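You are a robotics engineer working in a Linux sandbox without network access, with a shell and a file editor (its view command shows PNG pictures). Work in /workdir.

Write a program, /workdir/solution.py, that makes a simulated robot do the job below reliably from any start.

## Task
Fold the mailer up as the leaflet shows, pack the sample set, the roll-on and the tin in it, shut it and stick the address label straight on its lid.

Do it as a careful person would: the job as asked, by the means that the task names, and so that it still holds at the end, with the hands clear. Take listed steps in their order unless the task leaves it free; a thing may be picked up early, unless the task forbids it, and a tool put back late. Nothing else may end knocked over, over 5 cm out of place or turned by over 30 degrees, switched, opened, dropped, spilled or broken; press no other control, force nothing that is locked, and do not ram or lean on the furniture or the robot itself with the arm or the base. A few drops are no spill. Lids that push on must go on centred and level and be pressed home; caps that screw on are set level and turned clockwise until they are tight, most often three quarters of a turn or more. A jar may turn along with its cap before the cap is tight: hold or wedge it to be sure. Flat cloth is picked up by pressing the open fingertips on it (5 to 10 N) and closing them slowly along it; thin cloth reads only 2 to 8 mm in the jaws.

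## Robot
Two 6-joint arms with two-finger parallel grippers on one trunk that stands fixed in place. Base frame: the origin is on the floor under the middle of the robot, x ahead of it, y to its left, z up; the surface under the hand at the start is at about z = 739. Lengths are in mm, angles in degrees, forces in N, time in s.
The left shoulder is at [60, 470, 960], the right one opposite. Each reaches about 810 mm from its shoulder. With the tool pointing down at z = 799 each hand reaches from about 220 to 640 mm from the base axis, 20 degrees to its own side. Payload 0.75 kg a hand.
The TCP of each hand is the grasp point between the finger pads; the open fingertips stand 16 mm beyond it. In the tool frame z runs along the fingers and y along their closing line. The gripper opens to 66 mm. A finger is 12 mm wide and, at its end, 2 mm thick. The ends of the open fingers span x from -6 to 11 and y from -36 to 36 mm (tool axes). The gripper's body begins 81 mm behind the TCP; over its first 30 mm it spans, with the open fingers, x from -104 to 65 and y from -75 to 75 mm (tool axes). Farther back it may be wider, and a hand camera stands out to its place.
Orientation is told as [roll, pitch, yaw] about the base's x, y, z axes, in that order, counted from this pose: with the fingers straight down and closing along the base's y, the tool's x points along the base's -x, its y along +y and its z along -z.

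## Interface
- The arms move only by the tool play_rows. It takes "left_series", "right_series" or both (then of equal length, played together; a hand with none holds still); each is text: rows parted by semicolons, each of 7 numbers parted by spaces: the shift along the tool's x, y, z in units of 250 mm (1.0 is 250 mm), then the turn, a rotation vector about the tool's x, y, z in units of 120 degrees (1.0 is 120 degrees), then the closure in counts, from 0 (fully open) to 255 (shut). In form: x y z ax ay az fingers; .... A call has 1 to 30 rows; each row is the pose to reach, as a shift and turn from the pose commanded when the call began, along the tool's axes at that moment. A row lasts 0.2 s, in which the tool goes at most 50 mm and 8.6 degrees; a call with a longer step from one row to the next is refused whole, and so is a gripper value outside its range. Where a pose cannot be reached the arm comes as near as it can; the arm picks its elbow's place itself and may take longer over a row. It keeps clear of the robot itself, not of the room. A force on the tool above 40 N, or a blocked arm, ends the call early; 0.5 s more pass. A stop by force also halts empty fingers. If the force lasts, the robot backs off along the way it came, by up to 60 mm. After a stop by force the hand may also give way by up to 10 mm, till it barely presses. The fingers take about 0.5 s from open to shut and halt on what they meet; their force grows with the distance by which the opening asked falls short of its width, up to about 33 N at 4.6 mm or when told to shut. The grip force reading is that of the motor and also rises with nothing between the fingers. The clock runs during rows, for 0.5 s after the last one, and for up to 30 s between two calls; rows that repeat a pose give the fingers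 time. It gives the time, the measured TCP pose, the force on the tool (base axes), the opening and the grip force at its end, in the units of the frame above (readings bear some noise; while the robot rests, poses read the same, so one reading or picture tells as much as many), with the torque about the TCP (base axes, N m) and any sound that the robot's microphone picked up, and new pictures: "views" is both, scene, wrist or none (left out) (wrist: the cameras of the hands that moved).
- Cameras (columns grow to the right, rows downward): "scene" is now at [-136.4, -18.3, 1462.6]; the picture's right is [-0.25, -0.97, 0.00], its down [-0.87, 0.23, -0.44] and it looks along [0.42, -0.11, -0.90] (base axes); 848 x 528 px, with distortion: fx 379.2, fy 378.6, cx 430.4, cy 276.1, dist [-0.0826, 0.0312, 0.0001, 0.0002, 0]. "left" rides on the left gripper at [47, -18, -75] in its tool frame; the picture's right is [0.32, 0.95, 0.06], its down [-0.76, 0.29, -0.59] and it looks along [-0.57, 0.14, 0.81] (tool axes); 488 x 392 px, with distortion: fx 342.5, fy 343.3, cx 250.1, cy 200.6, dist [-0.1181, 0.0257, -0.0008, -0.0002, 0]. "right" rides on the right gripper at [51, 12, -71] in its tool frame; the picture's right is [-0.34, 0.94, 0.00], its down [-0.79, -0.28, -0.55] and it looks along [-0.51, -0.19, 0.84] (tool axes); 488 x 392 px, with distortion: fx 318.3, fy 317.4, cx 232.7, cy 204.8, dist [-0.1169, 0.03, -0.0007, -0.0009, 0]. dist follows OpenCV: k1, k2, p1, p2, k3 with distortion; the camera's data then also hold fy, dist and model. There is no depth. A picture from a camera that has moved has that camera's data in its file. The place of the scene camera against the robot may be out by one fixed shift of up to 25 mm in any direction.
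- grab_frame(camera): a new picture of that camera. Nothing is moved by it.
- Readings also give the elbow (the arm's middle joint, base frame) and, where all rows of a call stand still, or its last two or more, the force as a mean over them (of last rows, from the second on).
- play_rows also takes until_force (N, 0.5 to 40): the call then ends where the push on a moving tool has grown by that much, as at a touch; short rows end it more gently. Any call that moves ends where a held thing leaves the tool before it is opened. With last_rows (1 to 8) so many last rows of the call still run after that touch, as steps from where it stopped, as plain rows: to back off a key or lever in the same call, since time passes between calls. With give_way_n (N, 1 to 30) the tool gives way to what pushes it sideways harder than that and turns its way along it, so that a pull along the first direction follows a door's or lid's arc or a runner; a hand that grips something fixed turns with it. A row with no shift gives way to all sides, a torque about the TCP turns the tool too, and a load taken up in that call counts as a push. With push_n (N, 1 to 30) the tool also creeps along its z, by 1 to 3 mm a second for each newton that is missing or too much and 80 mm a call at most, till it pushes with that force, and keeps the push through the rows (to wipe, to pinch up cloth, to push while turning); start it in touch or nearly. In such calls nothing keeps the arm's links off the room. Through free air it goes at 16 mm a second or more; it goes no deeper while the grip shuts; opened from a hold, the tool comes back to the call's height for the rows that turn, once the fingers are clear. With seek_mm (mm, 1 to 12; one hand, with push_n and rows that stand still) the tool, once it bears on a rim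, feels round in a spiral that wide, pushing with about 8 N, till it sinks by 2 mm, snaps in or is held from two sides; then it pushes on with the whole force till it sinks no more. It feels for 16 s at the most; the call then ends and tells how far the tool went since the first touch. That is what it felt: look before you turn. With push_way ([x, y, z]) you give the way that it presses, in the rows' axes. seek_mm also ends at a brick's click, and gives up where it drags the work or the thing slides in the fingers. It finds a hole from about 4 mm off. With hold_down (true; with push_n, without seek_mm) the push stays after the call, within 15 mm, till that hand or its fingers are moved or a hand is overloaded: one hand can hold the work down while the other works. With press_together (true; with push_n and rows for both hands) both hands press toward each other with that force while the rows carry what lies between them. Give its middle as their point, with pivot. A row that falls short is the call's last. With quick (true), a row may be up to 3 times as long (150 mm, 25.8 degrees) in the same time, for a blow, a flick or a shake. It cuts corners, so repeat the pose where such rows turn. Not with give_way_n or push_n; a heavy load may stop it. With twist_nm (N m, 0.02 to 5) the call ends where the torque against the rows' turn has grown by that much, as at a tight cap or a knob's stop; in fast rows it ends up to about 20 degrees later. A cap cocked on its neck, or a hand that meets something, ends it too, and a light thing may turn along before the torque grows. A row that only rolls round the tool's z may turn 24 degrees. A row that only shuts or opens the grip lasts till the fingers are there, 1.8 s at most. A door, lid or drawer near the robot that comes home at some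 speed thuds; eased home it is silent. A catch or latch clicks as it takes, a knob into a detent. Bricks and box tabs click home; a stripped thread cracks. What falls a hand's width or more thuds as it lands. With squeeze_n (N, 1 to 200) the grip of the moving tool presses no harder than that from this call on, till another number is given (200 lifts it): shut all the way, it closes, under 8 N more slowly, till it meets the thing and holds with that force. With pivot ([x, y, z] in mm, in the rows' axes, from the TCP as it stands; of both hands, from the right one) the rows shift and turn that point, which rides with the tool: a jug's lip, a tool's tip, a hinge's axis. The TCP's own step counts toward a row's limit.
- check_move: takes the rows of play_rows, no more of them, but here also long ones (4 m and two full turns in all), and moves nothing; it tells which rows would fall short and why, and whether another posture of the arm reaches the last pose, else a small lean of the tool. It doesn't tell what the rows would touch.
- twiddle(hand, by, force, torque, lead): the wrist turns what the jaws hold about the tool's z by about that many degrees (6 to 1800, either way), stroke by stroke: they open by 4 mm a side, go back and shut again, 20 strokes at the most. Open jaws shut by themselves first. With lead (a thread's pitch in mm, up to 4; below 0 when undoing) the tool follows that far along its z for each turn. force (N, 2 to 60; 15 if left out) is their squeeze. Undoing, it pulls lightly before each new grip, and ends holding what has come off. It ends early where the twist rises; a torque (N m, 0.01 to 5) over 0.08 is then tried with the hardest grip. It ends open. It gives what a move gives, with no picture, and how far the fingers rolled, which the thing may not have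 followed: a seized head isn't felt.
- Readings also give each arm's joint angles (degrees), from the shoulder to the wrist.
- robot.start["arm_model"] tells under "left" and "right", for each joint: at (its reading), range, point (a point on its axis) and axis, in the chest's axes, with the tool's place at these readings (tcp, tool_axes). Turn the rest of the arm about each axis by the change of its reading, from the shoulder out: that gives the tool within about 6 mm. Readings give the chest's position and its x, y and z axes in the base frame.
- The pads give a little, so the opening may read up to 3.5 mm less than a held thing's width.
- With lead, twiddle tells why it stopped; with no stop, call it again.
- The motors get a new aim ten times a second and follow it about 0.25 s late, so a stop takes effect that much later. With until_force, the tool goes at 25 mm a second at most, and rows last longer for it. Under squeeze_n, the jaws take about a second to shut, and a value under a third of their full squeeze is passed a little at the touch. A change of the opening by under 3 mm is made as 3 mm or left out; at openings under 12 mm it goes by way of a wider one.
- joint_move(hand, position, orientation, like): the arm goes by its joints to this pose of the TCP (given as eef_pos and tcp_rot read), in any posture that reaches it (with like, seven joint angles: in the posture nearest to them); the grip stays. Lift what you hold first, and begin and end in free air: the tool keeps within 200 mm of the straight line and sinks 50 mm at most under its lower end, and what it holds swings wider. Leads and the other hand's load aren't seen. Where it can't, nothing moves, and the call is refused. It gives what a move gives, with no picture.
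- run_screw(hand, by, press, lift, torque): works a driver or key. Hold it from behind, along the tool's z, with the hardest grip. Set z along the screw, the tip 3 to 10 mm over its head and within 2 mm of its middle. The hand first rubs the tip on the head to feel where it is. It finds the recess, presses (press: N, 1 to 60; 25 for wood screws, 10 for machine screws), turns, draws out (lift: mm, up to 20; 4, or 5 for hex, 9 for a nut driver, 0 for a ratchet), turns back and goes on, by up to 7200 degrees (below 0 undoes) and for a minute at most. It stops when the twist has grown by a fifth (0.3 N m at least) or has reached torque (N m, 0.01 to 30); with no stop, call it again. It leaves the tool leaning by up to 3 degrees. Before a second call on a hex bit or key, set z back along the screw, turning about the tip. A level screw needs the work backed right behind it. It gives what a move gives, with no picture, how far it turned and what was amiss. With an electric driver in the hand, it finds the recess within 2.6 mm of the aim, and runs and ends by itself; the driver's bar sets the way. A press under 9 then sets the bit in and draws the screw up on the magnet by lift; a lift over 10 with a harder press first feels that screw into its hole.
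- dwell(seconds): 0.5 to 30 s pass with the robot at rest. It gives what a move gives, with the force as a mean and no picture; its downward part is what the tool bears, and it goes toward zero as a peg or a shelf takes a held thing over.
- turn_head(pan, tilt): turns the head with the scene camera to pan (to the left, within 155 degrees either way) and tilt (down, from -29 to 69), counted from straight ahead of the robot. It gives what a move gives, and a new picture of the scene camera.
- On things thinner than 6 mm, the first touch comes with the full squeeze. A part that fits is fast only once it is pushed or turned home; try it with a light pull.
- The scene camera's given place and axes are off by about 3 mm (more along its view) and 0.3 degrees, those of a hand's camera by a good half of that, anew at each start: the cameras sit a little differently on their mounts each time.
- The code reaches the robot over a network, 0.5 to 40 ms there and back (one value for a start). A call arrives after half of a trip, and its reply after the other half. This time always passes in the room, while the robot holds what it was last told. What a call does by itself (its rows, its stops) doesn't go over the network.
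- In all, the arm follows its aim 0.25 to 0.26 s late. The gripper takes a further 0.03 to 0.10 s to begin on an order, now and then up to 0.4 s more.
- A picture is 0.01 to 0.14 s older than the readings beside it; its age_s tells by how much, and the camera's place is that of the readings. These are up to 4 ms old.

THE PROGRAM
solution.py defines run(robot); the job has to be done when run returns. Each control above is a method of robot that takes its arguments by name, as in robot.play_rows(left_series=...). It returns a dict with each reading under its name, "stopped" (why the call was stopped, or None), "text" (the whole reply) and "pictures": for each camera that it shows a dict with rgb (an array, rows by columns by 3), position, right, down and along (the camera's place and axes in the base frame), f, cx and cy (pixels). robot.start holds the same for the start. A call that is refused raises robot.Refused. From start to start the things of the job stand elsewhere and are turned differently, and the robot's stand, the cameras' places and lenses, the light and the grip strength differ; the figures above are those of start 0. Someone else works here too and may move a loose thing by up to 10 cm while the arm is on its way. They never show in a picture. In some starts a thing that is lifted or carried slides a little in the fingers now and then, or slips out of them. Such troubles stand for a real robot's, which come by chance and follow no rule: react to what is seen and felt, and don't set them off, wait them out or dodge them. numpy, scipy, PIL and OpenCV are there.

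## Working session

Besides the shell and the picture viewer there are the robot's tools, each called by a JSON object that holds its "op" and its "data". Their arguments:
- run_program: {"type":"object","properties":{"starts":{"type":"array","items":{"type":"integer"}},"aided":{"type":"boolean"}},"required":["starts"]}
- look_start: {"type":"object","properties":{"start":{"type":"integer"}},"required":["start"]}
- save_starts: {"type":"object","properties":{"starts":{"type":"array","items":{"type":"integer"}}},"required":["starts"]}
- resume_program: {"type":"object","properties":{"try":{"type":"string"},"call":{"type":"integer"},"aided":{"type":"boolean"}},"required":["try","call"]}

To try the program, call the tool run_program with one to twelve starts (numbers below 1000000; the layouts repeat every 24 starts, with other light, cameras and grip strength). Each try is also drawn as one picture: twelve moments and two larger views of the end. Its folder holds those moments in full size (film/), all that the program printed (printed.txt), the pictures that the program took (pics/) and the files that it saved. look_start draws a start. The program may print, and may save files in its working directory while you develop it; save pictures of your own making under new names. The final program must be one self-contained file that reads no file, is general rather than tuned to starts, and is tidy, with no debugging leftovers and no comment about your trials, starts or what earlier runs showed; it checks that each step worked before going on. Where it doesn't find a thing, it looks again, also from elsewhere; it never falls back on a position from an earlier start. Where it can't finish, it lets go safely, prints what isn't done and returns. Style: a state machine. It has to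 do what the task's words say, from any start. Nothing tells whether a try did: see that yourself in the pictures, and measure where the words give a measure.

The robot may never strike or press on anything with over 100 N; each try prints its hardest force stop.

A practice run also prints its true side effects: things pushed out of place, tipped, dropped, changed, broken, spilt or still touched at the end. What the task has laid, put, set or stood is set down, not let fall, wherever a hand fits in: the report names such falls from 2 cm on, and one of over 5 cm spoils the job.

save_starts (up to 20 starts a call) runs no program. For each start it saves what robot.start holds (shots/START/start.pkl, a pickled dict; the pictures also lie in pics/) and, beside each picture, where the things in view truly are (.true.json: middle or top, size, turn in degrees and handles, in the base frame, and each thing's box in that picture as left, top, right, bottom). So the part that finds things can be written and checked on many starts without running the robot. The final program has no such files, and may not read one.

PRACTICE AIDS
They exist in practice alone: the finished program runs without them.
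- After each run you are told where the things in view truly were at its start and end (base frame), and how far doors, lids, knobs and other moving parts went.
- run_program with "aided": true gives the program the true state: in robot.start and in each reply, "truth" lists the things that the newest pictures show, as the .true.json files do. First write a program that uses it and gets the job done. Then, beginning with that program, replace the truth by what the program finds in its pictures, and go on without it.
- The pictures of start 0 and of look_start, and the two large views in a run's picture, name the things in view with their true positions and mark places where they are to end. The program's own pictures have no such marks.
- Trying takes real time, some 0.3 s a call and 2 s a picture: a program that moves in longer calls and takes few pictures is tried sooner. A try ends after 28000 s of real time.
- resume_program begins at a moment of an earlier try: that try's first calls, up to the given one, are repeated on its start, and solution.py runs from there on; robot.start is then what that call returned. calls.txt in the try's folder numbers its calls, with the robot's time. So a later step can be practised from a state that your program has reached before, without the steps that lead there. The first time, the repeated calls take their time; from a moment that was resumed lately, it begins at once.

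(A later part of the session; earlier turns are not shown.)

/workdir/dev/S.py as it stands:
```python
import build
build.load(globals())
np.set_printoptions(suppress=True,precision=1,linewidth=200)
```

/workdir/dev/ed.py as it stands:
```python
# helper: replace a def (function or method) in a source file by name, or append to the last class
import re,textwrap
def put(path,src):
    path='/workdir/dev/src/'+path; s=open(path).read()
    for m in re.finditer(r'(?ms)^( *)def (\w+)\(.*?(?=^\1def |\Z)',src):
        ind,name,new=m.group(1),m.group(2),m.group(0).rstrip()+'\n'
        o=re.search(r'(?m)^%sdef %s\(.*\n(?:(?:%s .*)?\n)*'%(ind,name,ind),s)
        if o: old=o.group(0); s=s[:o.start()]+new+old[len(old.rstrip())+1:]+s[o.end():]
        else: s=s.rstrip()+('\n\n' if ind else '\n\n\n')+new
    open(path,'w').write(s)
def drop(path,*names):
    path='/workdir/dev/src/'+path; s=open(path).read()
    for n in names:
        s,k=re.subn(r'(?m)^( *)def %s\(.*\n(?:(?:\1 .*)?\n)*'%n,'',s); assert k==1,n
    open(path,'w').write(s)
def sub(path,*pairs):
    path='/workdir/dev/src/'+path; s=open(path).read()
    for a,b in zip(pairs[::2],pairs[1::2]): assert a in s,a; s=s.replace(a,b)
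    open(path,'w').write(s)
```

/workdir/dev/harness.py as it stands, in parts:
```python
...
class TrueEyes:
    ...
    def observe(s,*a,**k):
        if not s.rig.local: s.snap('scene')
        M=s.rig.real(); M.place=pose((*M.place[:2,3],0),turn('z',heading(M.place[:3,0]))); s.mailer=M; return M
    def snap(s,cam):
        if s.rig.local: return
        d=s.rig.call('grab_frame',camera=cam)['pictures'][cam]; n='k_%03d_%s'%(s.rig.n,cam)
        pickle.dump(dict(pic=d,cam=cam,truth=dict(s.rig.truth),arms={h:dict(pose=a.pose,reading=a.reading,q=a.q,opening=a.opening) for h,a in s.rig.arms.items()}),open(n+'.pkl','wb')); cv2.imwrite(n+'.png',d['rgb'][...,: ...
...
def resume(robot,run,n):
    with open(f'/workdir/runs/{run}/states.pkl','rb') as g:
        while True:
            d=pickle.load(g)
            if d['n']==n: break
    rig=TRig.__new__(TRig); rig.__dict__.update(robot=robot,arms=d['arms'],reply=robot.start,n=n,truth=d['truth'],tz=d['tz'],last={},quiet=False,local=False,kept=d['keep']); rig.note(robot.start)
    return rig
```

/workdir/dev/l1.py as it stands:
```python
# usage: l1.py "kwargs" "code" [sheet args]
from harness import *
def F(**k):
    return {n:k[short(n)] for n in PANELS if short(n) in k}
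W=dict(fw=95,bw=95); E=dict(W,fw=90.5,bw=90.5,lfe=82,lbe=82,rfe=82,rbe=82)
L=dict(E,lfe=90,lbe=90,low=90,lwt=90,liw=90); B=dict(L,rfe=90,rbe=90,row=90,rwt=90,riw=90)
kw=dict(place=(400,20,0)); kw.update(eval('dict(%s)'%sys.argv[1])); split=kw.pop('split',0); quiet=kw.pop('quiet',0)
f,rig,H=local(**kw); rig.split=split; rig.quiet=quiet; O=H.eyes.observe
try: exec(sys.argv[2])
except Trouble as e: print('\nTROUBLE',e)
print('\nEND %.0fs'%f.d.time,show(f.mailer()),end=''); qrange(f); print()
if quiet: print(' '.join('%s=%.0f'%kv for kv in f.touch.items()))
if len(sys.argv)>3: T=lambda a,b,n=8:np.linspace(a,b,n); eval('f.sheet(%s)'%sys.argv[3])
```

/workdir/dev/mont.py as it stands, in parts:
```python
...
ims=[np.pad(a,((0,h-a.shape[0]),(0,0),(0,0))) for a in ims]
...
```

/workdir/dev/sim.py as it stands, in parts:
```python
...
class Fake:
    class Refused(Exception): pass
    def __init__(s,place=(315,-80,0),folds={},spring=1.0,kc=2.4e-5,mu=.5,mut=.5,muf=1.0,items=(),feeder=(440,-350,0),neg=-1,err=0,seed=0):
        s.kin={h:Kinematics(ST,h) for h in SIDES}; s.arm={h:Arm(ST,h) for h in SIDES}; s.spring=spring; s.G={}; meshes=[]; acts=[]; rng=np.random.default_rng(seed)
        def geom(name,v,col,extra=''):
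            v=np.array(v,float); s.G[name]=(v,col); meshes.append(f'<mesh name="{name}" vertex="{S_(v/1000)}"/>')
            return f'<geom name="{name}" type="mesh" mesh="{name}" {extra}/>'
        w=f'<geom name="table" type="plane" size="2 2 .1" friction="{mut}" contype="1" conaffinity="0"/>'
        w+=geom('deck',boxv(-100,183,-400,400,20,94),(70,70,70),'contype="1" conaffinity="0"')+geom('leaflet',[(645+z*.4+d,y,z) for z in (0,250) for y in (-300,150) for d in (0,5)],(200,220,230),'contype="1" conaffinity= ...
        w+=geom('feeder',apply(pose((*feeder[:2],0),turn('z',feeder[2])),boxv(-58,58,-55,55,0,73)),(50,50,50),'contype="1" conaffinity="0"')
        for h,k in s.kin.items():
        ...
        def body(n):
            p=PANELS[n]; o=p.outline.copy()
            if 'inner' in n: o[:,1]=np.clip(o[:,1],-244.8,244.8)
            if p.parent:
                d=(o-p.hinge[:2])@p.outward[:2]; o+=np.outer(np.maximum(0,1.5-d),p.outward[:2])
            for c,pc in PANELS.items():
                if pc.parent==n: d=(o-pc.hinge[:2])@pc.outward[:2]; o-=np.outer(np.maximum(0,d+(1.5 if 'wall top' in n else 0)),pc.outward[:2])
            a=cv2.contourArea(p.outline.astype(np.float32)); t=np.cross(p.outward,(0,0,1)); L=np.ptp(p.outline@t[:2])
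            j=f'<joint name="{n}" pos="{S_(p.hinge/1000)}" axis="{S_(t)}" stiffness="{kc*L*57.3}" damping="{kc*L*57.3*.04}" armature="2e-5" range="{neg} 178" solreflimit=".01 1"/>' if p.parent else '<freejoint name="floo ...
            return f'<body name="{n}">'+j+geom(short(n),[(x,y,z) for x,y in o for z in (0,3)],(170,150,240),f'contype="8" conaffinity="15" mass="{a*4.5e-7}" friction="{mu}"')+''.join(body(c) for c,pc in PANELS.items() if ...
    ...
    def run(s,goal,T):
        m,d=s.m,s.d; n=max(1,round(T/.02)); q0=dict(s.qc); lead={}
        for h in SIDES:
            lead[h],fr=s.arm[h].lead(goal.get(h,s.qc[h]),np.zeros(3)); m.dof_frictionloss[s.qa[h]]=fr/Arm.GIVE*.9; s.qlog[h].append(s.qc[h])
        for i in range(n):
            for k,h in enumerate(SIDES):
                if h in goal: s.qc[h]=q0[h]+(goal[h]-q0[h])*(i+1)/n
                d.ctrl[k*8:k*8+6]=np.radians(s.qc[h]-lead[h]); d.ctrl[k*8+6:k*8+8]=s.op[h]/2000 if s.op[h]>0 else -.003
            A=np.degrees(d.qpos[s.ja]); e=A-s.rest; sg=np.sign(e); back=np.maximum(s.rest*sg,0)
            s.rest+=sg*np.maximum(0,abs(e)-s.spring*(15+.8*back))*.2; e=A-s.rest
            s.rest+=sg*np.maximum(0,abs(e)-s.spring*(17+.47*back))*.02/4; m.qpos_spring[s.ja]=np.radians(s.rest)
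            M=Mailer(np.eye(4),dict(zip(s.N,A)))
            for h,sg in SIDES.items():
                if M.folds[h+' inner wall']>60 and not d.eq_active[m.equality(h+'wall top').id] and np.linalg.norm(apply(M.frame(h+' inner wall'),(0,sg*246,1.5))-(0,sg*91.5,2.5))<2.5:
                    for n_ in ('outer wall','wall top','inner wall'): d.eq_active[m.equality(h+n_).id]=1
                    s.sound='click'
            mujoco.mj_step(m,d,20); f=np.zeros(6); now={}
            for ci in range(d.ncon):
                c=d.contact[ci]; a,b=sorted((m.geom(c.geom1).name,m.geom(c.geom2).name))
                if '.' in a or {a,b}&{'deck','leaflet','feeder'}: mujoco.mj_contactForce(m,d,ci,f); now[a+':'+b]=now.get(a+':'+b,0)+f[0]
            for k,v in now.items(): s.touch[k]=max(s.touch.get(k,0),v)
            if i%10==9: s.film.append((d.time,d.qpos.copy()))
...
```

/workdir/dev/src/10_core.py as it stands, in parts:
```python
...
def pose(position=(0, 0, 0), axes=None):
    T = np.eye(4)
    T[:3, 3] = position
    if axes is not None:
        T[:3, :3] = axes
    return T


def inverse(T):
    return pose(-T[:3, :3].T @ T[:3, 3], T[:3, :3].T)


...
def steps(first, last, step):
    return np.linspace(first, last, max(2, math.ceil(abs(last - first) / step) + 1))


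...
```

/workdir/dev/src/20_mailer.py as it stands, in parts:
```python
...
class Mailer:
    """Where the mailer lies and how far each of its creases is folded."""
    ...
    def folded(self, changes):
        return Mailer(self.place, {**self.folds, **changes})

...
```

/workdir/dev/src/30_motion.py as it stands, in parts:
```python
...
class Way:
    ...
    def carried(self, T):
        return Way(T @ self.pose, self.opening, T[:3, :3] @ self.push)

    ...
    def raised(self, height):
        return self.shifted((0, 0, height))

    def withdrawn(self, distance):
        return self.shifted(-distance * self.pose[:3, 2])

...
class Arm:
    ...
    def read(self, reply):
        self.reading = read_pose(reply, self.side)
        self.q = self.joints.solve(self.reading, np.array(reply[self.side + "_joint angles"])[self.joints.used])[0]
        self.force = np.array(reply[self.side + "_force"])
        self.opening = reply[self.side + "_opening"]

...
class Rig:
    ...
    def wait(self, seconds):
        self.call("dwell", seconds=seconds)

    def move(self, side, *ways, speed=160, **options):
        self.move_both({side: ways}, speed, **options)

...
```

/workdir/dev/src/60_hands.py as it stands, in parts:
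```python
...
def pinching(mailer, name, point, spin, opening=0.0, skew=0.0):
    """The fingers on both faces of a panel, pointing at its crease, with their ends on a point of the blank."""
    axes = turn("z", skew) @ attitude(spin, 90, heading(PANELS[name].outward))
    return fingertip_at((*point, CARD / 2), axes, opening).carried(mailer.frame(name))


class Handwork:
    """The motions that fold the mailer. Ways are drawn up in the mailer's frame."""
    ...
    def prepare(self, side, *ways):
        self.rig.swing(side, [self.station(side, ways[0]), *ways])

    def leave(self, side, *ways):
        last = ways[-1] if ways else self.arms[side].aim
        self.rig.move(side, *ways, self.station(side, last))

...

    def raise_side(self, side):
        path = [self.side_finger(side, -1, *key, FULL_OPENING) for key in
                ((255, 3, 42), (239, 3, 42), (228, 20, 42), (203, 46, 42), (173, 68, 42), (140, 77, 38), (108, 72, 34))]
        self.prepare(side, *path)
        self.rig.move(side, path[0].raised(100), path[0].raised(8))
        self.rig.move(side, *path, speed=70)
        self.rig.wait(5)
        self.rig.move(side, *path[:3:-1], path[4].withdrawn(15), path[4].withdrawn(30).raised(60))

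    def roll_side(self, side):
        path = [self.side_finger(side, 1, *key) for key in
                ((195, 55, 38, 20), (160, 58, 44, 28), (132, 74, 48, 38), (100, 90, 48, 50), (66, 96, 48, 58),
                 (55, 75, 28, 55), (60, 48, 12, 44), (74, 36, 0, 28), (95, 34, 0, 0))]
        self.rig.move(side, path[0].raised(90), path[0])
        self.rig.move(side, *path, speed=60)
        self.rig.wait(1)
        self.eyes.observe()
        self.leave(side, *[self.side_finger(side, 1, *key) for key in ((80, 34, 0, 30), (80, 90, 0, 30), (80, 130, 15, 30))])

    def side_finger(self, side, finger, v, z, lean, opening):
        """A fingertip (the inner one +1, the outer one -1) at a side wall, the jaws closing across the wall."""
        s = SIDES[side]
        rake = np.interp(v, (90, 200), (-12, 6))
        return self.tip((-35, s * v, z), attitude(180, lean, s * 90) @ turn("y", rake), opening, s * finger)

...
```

View /workdir/pics/m.png

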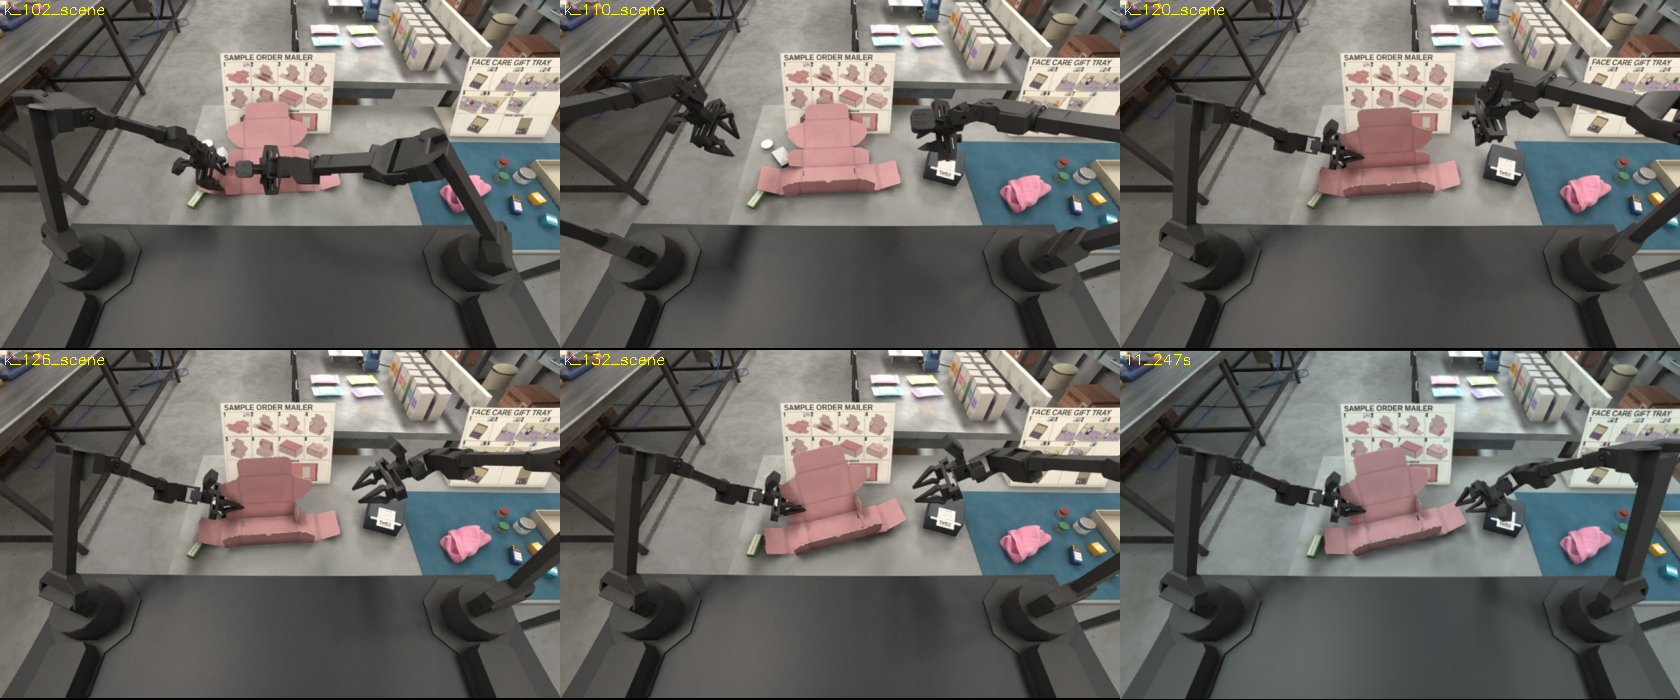

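```bash
cd /workdir/dev && python3 - <<'E'
from ed import *
put('60_hands.py','''
    def twist_ear(self, side, far=148):
        """Takes a front ear from above and turns it in."""
        s, name = SIDES[side], side + " front ear"
        wall, rest = self.mailer.folds["front wall"], self.mailer.folds[name]

        def grip(fold, opening=0.0):
            mailer = self.mailer.folded({"front wall": np.interp(fold, (rest, rest + 30), (wall, min(wall, 83))), name: fold})
            return pinching(mailer, name, (-107, s * 133), 0, opening, s * 104)

        twist = [grip(fold) for fold in steps(rest, far, 6.5)]
        back = [grip(fold) for fold in steps(far, 90, 6.5)]
        self.prepare(side, grip(rest, 30), *twist)
        self.rig.move(side, grip(rest, 30).withdrawn(70), grip(rest, 30), grip(rest), *twist)
        self.rig.wait(7)
        self.leave(side, *back, grip(90, 26), grip(90, 26).withdrawn(70))
''')
E
cat > exp.py <<'E'
rig=resume(robot,'026_start0',125); H=Handwork(rig,TrueEyes(rig)); O=H.eyes.observe
H.twist_ear('right'); O()
rig.split=1; rig.after=lambda h:H.eyes.snap('scene')
H.raise_side('right'); O()
H.roll_side('right'); O()
E
```

```text
(no output)
```

{"op": "resume_program", "data": {"try": "026_start0", "call": 125, "aided": true}}

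```text
start 0: the program ran to its end; ended at 255 s after 10 calls; force stops 1, the hardest at 49 N; side effects: wj mailer back is still touched; wj mailer left back ear is still touched; wj label feed is still touched; picture: runs/027_start0/film.png
truly, at the start (base frame, mm): mailer middle [309.0, -64.0, 741.0], turned -104.0 degrees; sample set middle [464.0, 198.0, 747.0], turned 57.0 degrees; mailer inside top [313.0, -65.0, 742.0], turned -104.0 degrees; roll-on middle [317.0, 266.0, 748.0], turned -45.0 degrees; tin middle [563.0, 298.0, 747.0], turned 45.0 degrees; address label middle [395.0, -345.0, 815.0], turned -109.0 degrees; mailer left inner wall middle [359.0, 141.0, 741.0], turned to 0.0 degrees (shut 90.0, open 0.0); mailer left wall top middle [350.0, 104.0, 741.0], turned to 0.0 degrees (shut 90.0, open 0.0); mailer back wall middle [401.0, -86.0, 741.0], turned to -0.0 degrees (shut 90.0, open 0.0); mailer right back ear middle [370.0, -204.0, 741.0], turned to 0.0 degrees (shut 90.0, open 0.0); mailer right outer wall middle [277.0, -194.0, 741.0], turned to -0.0 degrees (shut 90.0, open 0.0); mailer left outer wall middle [341.0, 66.0, 741.0], turned to -0.0 degrees (shut 90.0, open 0.0); mailer right wall top middle [268.0, -232.0, 741.0], turned to 0.0 degrees (shut 90.0, open 0.0); mailer front wall middle [217.0, -41.0, 741.0], turned to 0.0 degrees (shut 90.0, open 0.0); mailer lid middle [491.0, -108.0, 741.0], turned to -0.0 degrees (shut 90.0, open 0.0); mailer left back ear middle [428.0, 32.0, 741.0], turned to 0.0 degrees (shut 90.0, open 0.0)
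truly, at the end (base frame, mm): mailer middle [400.0, 48.0, 741.0], turned -85.0 degrees; sample set middle [499.0, 226.0, 747.0], turned 37.0 degrees; mailer inside top [404.0, 48.0, 743.0], turned -85.0 degrees; roll-on middle [323.0, 287.0, 748.0], turned -22.0 degrees; tin middle [563.0, 298.0, 747.0], turned 45.0 degrees; address label middle [395.0, -345.0, 815.0], turned -109.0 degrees; mailer left back ear middle [449.0, 174.0, 775.0], turned to 6.6 degrees (shut 90.0, open 0.0); mailer left lid wing middle [462.0, 167.0, 869.0], turned to 0.0 degrees (shut 90.0, open 0.0); mailer right inner wall middle [417.0, -160.0, 754.0], turned to 18.0 degrees (shut 90.0, open 0.0); mailer left outer wall middle [389.0, 181.0, 741.0], turned to 0.9 degrees (shut 90.0, open 0.0); mailer back wall middle [462.0, 53.0, 777.0], turned to 84.3 degrees (shut 90.0, open 0.0); mailer right wall top middle [414.0, -124.0, 742.0], turned to 2.2 degrees (shut 90.0, open 0.0); mailer lid middle [471.0, 54.0, 869.0], turned to 0.3 degrees (shut 90.0, open 0.0); mailer left wall top middle [386.0, 220.0, 742.0], turned to 7.4 degrees (shut 90.0, open 0.0); mailer right outer wall middle [411.0, -86.0, 742.0], turned to -0.0 degrees (shut 90.0, open 0.0); mailer left inner wall middle [383.0, 256.0, 756.0], turned to 14.0 degrees (shut 90.0, open 0.0)
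truly, parts that move: mailer left inner wall turns from 90 (shut) to 0 (open) degrees: 0 at the start, 0 to 16.1 on the way, 14 at the end; mailer left wall top turns from 90 (shut) to 0 (open) degrees: 0 at the start, 0 to 9.5 on the way, 7.4 at the end; mailer back wall turns from 90 (shut) to 0 (open) degrees: -0 at the start, -0 to 85 on the way, 84.3 at the end; mailer right back ear turns from 90 (shut) to 0 (open) degrees: 0 at the start, 0 to 135.8 on the way, 79.8 at the end; mailer right outer wall turns from 90 (shut) to 0 (open) degrees: -0 at the start, -0 to 0.4 on the way, -0 at the end; mailer left outer wall turns from 90 (shut) to 0 (open) degrees: -0 at the start, -0.1 to 3.4 on the way, 0.9 at the end; mailer right wall top turns from 90 (shut) to 0 (open) degrees: 0 at the start, 0 to 2.2 on the way, 2.2 at the end; mailer front wall turns from 90 (shut) to 0 (open) degrees: 0 at the start, 0 to 146.5 on the way, 81.1 at the end
```

```bash
cd /workdir && cat $(dev/last)/out.txt | grep -v '^  ' | cut -c1-250
```

```text
127 228s prepare:52 (399 49 0 y4.0 t0) fw:86 bw:84 low:1 lwt:7 liw:14 lfe:-10 lbe:7 rwt:2 riw:18 rfe:-10 rbe:80 rlw:1 q 46,13,91,-10,82,146
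128 236s twist_ear:291 (399 48 0 y4.0 t0) fw:83 rfe:110
129 238s twist_ear:291 (401 47 0 y6.0 t0) fw:80 lbe:6 rfe:141 [R lag 5,-5,-1 F 4,4,-3 o2]
130 245s twist_ear:292 fw:79 rfe:142
131 250s leave:56 (400 48 0 y5.0 t0) fw:81 lbe:7 [R lag 0,1,2 F 4,6,1 o26]
133 253s prepare:52  q 23,-2,120,-128,-53,-7
134 255s raise_side:242  STOPPED stopped in row 7 (right hand): the force on the tool passed its limit at 49 N (the readings are from after the stop); the commanded pose is now the measured one [R lag 0,0,0 F 2,1,1 o66]Traceback (most recent call las
S.Trouble: the move was stopped: stopped in row 7 (right hand): the force on the tool passed its limit at 49 N (the readings are from after the stop); the commanded pose is now the measured one
```

```bash
cd /workdir/dev && python3 - <<'E'
from ed import *
put('60_hands.py','''
    def drag(self, side, goal):
        """Slides the mailer to another place with the hand that grips it."""
        arm = self.arms[side]
        held = arm.aim
        there = held.carried(goal @ inverse(self.mailer.place))
        self.rig.move(side, held.raised(0), there.raised(0), speed=60)
        self.rig.move(side, Way(arm.pose, held.opening, there.push))
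''')
E
cat > exp.py <<'E'
rig=resume(robot,'027_start0',131); H=Handwork(rig,TrueEyes(rig)); O=H.eyes.observe
H.drag('left',pose((400,100,0))); O()
rig.split=1; rig.after=lambda h:H.eyes.snap('scene')
H.raise_side('right'); O()
H.roll_side('right'); O()
E
```

```text
(no output)
```

{"op": "resume_program", "data": {"try": "027_start0", "call": 131, "aided": true}}

```text
start 0: the program ran to its end; ended at 295 s after 63 calls; force stops 0; side effects: wj mailer back is still touched; wj mailer left back ear is still touched; picture: runs/028_start0/film.png
truly, at the start (base frame, mm): mailer middle [309.0, -64.0, 741.0], turned -104.0 degrees; sample set middle [464.0, 198.0, 747.0], turned 57.0 degrees; mailer inside top [313.0, -65.0, 742.0], turned -104.0 degrees; roll-on middle [317.0, 266.0, 748.0], turned -45.0 degrees; tin middle [563.0, 298.0, 747.0], turned 45.0 degrees; address label middle [395.0, -345.0, 815.0], turned -109.0 degrees; mailer left inner wall middle [359.0, 141.0, 741.0], turned to 0.0 degrees (shut 90.0, open 0.0); mailer left wall top middle [350.0, 104.0, 741.0], turned to 0.0 degrees (shut 90.0, open 0.0); mailer back wall middle [401.0, -86.0, 741.0], turned to -0.0 degrees (shut 90.0, open 0.0); mailer right back ear middle [370.0, -204.0, 741.0], turned to 0.0 degrees (shut 90.0, open 0.0); mailer right outer wall middle [277.0, -194.0, 741.0], turned to -0.0 degrees (shut 90.0, open 0.0); mailer left outer wall middle [341.0, 66.0, 741.0], turned to -0.0 degrees (shut 90.0, open 0.0); mailer right wall top middle [268.0, -232.0, 741.0], turned to 0.0 degrees (shut 90.0, open 0.0); mailer front wall middle [217.0, -41.0, 741.0], turned to 0.0 degrees (shut 90.0, open 0.0); mailer lid middle [491.0, -108.0,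 741.0], turned to -0.0 degrees (shut 90.0, open 0.0); mailer left back ear middle [428.0, 32.0, 741.0], turned to 0.0 degrees (shut 90.0, open 0.0)
truly, at the end (base frame, mm): mailer middle [407.0, 112.0, 741.0], turned -91.0 degrees; mailer inside top [411.0, 112.0, 742.0], turned -91.0 degrees; roll-on middle [333.0, 333.0, 748.0], turned 13.0 degrees; address label middle [395.0, -345.0, 815.0], turned -109.0 degrees; mailer left back ear middle [467.0, 232.0, 775.0], turned to 9.8 degrees (shut 90.0, open 0.0); mailer left lid wing middle [481.0, 225.0, 869.0], turned to 0.0 degrees (shut 90.0, open 0.0); mailer left outer wall middle [409.0, 246.0, 742.0], turned to 1.2 degrees (shut 90.0, open 0.0); mailer back wall middle [469.0, 111.0, 776.0], turned to 83.8 degrees (shut 90.0, open 0.0); mailer lid middle [479.0, 111.0, 869.0], turned to 0.2 degrees (shut 90.0, open 0.0); mailer left wall top middle [409.0, 285.0, 743.0], turned to 7.4 degrees (shut 90.0, open 0.0); mailer left front ear middle [341.0, 234.0, 774.0], turned to -9.5 degrees (shut 90.0, open 0.0); mailer left inner wall middle [410.0, 320.0, 757.0], turned to 14.0 degrees (shut 90.0, open 0.0); mailer front wall middle [344.0, 113.0, 776.0], turned to 84.1 degrees (shut 90.0, open 0.0); mailer tuck flap middle [488.0, 111.0, 957.0], turned to -0.0 degrees (shut 90.0, open 0.0); mailer right inner wall middle [404.0, -38.0, 822.0], turned to 62.5 degrees (shut 90.0, open 0.0); mailer right back ear middle [442.0, 12.0, 778.0], turned to 79.8 degrees (shut 90.0, open 0.0)
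truly, parts that move: mailer left inner wall turns from 90 (shut) to 0 (open) degrees: 0 at the start, 0 to 14 on the way, 14 at the end; mailer left wall top turns from 90 (shut) to 0 (open) degrees: 0 at the start, 0 to 7.4 on the way, 7.4 at the end; mailer back wall turns from 90 (shut) to 0 (open) degrees: -0 at the start, -0 to 84.8 on the way, 83.8 at the end; mailer right back ear turns from 90 (shut) to 0 (open) degrees: 0 at the start, 0 to 86.1 on the way, 79.8 at the end; mailer right outer wall turns from 90 (shut) to 0 (open) degrees: -0 at the start, -0 to 71.7 on the way, 61.3 at the end; mailer left outer wall turns from 90 (shut) to 0 (open) degrees: -0 at the start, -0 to 2.6 on the way, 1.2 at the end; mailer right wall top turns from 90 (shut) to 0 (open) degrees: 0 at the start, 0 to 17.7 on the way, 6 at the end; mailer front wall turns from 90 (shut) to 0 (open) degrees: 0 at the start, 0 to 86.1 on the way, 84.1 at the end
```

```bash
cd /workdir && cat $(dev/last)/out.txt | grep -v '^  ' | cut -c1-250
```

```text
133 252s drag:300 (398 98 0 y0.0 t0) fw:81 bw:85 low:1 lwt:7 liw:14 lfe:-10 lbe:6 rwt:2 riw:18 rfe:142 rbe:80 rlw:1 [L lag 0,0,0 F -5,0,5 o2]
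134 253s drag:301 bw:84 lbe:7 [L lag 1,0,0 F 2,0,10 o2]
136 256s prepare:52  q 32,0,118,-129,-44,4
137 258s raise_side:242 (399 98 0 y0.0 t0) [R lag -2,0,-1 F -3,-2,4 o66]
138 259s raise_side:243  [R lag -1,1,-1 F -3,-2,3 o66]
140 260s raise_side:243 rfe:83 [R lag 1,1,-1 F -4,-3,2 o66]
142 261s raise_side:243 row:1 rwt:4 riw:19 [R lag 1,-1,0 F -1,-1,-4 o66]
144 262s raise_side:243 row:9 rwt:9 riw:30 [R lag 2,-2,1 F 0,-2,-3 o66]
146 263s raise_side:243 row:17 rwt:17 riw:50 [R lag 3,-4,-1 F -4,-7,2 o66]
148 264s raise_side:243 (398 99 0 y0.0 t0) row:28 rwt:18 riw:77 [R lag 4,-2,0 F -4,-6,3 o66]
150 266s raise_side:243 (398 99 0 y-1.0 t0) row:32 rwt:16 riw:106 [R lag 4,-2,0 F -4,-6,2 o66]
152 271s raise_side:244 row:29 riw:108
153 272s raise_side:245 rwt:15 [R lag 3,-1,1 F -2,-5,3 o66]
155 273s raise_side:245 (398 99 0 y0.0 t0) row:14 rwt:11 riw:97 rbe:79 [R lag 2,0,1 F 4,5,-2 o66]
157 274s raise_side:245 row:13 rwt:7 riw:72 [R lag 2,0,0 F 4,5,-2 o66]
159 274s raise_side:245 rwt:6 riw:62 [R lag 0,0,0 F 4,5,-3 o66]
161 276s raise_side:245  [R lag 0,-1,2 F 0,0,-3 o66]
164 277s roll_side:251  [R lag 1,-2,1 F 0,1,2 o20]
165 278s roll_side:252  [R lag 1,-1,0 F 0,0,2 o20]
167 279s roll_side:252 row:18 rwt:9 riw:86 [R lag 3,-1,0 F -4,-3,2 o28]
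169 280s roll_side:252 (398 99 0 y-1.0 t0) row:33 rwt:11 riw:91 [R lag 3,-4,-1 F -5,-8,5 o38]
171 282s roll_side:252 (402 109 0 y-2.0 t0) low:2 lbe:10 row:42 rwt:10 riw:83 [R lag 12,-11,2 F -8,-16,12 o50]
173 283s roll_side:252 (408 119 0 y-2.0 t0) bw:83 low:3 lbe:12 row:66 rwt:4 riw:63 rfe:84 rbe:85 [R lag 21,-6,20 F -4,-12,19 o57]
175 285s roll_side:252 row:71 rwt:5 riw:75 rfe:85 rbe:86 [R lag 22,-1,27 F -2,-10,20 o54]
177 286s roll_side:252 row:70 rwt:8 riw:89 [R lag 22,-1,37 F -7,-15,27 o44]
179 287s roll_side:252 row:68 rwt:13 riw:99 rbe:85 [R lag 23,-2,39 F -5,-16,27 o29]
181 288s roll_side:252 row:70 rwt:14 riw:98 rbe:86 [R lag 21,2,43 F 5,2,19 o0]
183 290s roll_side:253 (408 118 0 y-2.0 t0)
185 290s leave:56 low:2 row:72 rwt:17 riw:96 rfe:105 [R lag 20,0,52 F -8,-18,33 o32]
187 292s leave:56 (406 113 0 y-1.0 t0) bw:84 low:1 lbe:10 row:61 rwt:11 riw:93 rfe:84 rbe:84 [R lag 1,-1,0 F -3,-7,1 o30]
189 293s leave:56 rwt:6 riw:62 [R lag 3,2,5 F 6,8,-2 o30]
191 295s leave:56 (407 112 0 y-1.0 t0) fw:84 [R lag 0,0,0 F 5,5,0 o30]
```

```bash
cd /workdir && cat dev/mont.py; cat > dev/crop.py <<'E'
# crop.py cols x0 y0 x1 y1 scale names...   (k_ pictures of the newest run, or run=NNN)
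import sys,cv2,numpy as np,glob,subprocess
a=sys.argv[1:]; cols=int(a[0]); x0,y0,x1,y1=map(int,a[1:5]); sc=float(a[5]); D=subprocess.check_output('/workdir/dev/last',shell=True,text=True).strip(); ims=[]
for n in a[6:]:
    if n.startswith('run='): D=glob.glob('/workdir/runs/%s*'%n[4:])[0]; continue
    f=n if '/' in n else sorted(glob.glob(f'{D}/k_{n.zfill(3)}*.png'))[0]
    im=cv2.resize(cv2.imread(f)[y0:y1,x0:x1],None,fx=sc,fy=sc,interpolation=cv2.INTER_CUBIC); cv2.putText(im,n[-14:],(3,14),0,.5,(0,255,255)); ims.append(im)
while len(ims)%cols: ims.append(ims[0]*0)
cv2.imwrite('/workdir/pics/m.png',np.vstack([np.hstack(ims[i:i+cols]) for i in range(0,len(ims),cols)]))
E
python3 dev/crop.py 3 300 140 530 310 2 150 162 170 174 184 192
```

```text
import sys, cv2, numpy as np, os
# usage: mont.py cols width files...
cols=int(sys.argv[1]); w=int(sys.argv[2]); ims=[]
for f in sys.argv[3:]:
    crop=None
    if '@' in f: f,c=f.split('@'); crop=[int(x) for x in c.split(',')]
    a=cv2.imread(f)
    if crop is None and os.environ.get('CROP') and a.shape[1]>700: crop=[int(x) for x in os.environ['CROP'].split(',')]
    if crop: a=a[crop[1]:crop[3],crop[0]:crop[2]]
    a=cv2.resize(a,(w,int(a.shape[0]*w/a.shape[1])),interpolation=cv2.INTER_AREA if w<a.shape[1] else cv2.INTER_CUBIC)
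    cv2.putText(a,os.path.basename(f)[:-4],(3,14),0,0.5,(0,255,255),1); ims.append(a)
h=max(a.shape[0] for a in ims)
ims=[np.pad(a,((0,h-a.shape[0]),(0,0),(0,0))) for a in ims]
while len(ims)%cols: ims.append(ims[0]*0)
cv2.imwrite('/workdir/pics/m.png',np.vstack([np.hstack(ims[i:i+cols]) for i in range(0,len(ims),cols)]))Traceback (most recent call last):
  File "/workdir/dev/crop.py", line 6, in <module>
    f=n if '/' in n else sorted(glob.glob(f'{D}/k_{n.zfill(3)}*.png'))[0]
                         ~~~~~~~~~~~~~~~~~~~~~~~~~~~~~~~~~~~~~~~~~~~~~^^^
IndexError: list index out of range
```

View /workdir/pics/m.png

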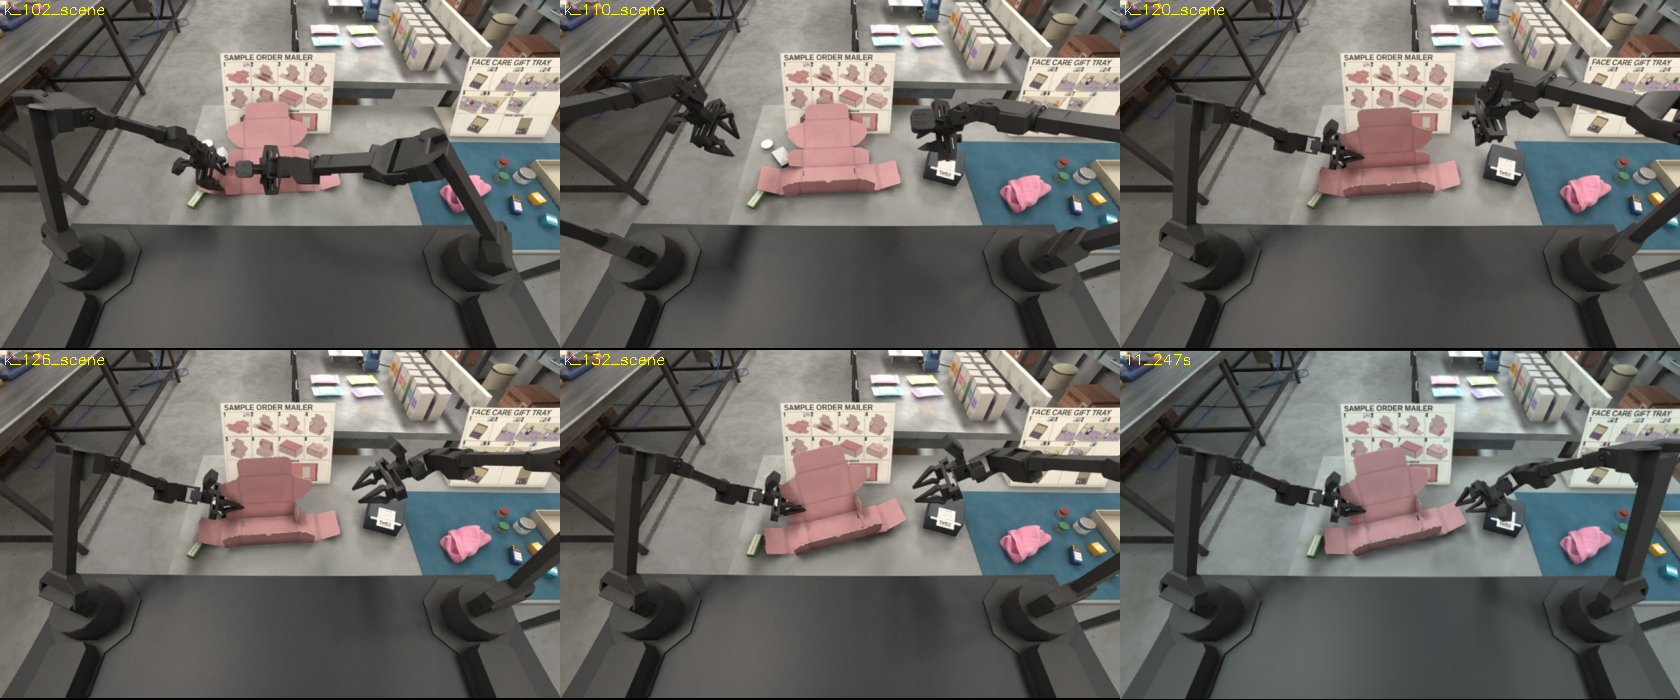

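```bash
cd /workdir && sed -i "s|sorted(glob.glob(f'{D}/k_{n.zfill(3)}\*.png'))\[0\]|min(glob.glob(f'{D}/k_*.png'),key=lambda f:abs(int(f.split('/k_')[1][:3])-int(n)-.1))|" dev/crop.py; rm pics/m.png; python3 dev/crop.py 3 300 140 530 310 2 150 162 170 174 184 192
```

```text
(no output)
```

View /workdir/pics/m.png

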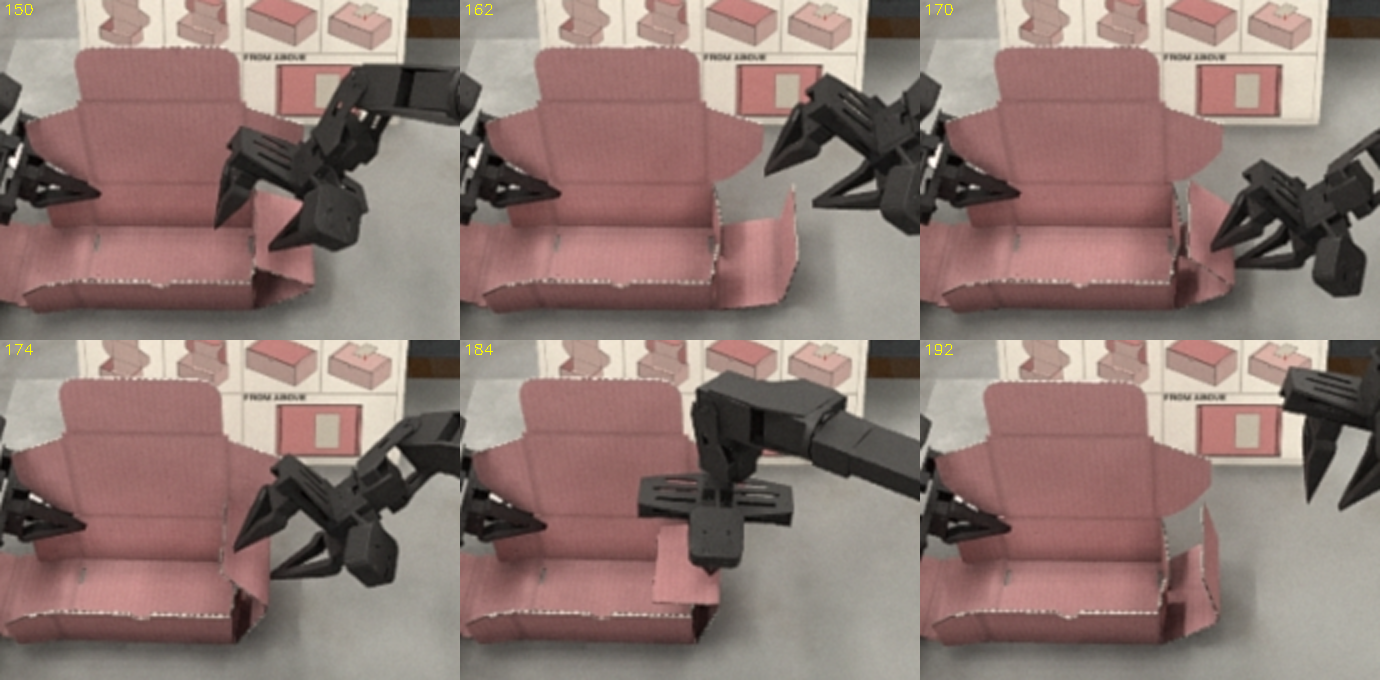

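```bash
cd /workdir/dev
python3 - <<'E'
s=open('sim.py').read()
old=s[s.index("            A=np.degrees(d.qpos[s.ja]); e=A-s.rest"):s.index("            M=Mailer(np.eye(4),dict(zip(s.N,A)))")]
new='''            A=np.degrees(d.qpos[s.ja]); e=A-s.rest; sg=np.sign(e); back=np.maximum(s.rest*sg,0)
            s.rest+=sg*np.maximum(0,abs(e)-s.spring*(15+.6*back))*.2; e=A-s.rest
            s.rest+=sg*np.maximum(0,abs(e)-s.spring*(17+.47*back))*.02/4; e=A-s.rest
            m.qpos_spring[s.ja]=np.radians(A-np.clip(e,-s.Y,s.Y)*(1-s.hard)-e*s.hard)
'''
s=s.replace(old,new).replace("neg=-1,err=0,seed=0):","neg=-1,err=0,seed=0,hard=.1,top=1.3):\n        s.hard=hard; s.Y=17*spring")
s=s.replace("L=np.ptp(p.outline@t[:2])","L=np.ptp(p.outline@t[:2])*(top if 'wall top' in n else 1)")
open('sim.py','w').write(s)
from ed import *
put('60_hands.py','''
    def raise_side(self, side):
        path = [self.side_finger(side, -1, *key, FULL_OPENING) for key in
                ((255, 3, 25), (240, 3, 25), (232, 25, 30), (212, 52, 35), (180, 80, 35), (140, 98, 35), (105, 100, 35))]
        self.prepare(side, *path)
        self.rig.move(side, path[0].raised(100), path[0].raised(8))
        self.rig.move(side, *path, speed=90)
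        self.rig.move(side, path[-2], path[-3], path[-3].withdrawn(15), path[-3].withdrawn(30).raised(50))

    def roll_side(self, side):
        path = [self.side_finger(side, 1, *key) for key in
                ((222, 34, 42, 0), (180, 36, 42, 0), (163, 62, 48, 15), (135, 83, 54, 35), (100, 92, 56, 50), (70, 90, 53, 56),
                 (62, 75, 38, 50), (69, 53, 17, 35), (80, 44, 3, 22), (95, 42, 0, 0))]
        self.rig.move(side, path[0].raised(110), path[0])
        self.rig.move(side, *path, speed=70)
        self.rig.wait(1)
        self.eyes.observe()
''')
E
for k in "hard=.1,top=1.3" "hard=1,top=3"; do python3 l1.py "place=(400,100,0),folds=F(fw=83,bw=38,lbe=22,riw=18),$k" "
rig.quiet=1; H.hold_back_wall()
for n in ('right front ear','right back ear'): i=f.N.index(n); f.rest[i]=80; f.d.qpos[f.ja[i]]=1.4
O(); rig.quiet=0; rig.split=1; H.raise_side('right'); H.roll_side('right')" | cut -c1-150 & done; wait
```

```text
TROUBLE the right arm has no posture for [378.  45.  19.]

END 1s (400 100 7 y-0.0 t7) fw:83 bw:32 lbe:22 riw:18
 left [40.  5. 95.  0. 80. 40.] [40.  5. 95.  0. 80. 40.] min|j5| 80.0
 right [40.  5. 95.  0. 80. 40.] [40.  5. 95.  0. 80. 40.] min|j5| 80.0

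TROUBLE the right arm has no posture for [378.  45.  19.]

END 1s (400 100 7 y-0.0 t7) fw:83 bw:32 lbe:22 riw:18
 left [40.  5. 95.  0. 80. 40.] [40.  5. 95.  0. 80. 40.] min|j5| 80.0
 right [40.  5. 95.  0. 80. 40.] [40.  5. 95.  0. 80. 40.] min|j5| 80.0
```

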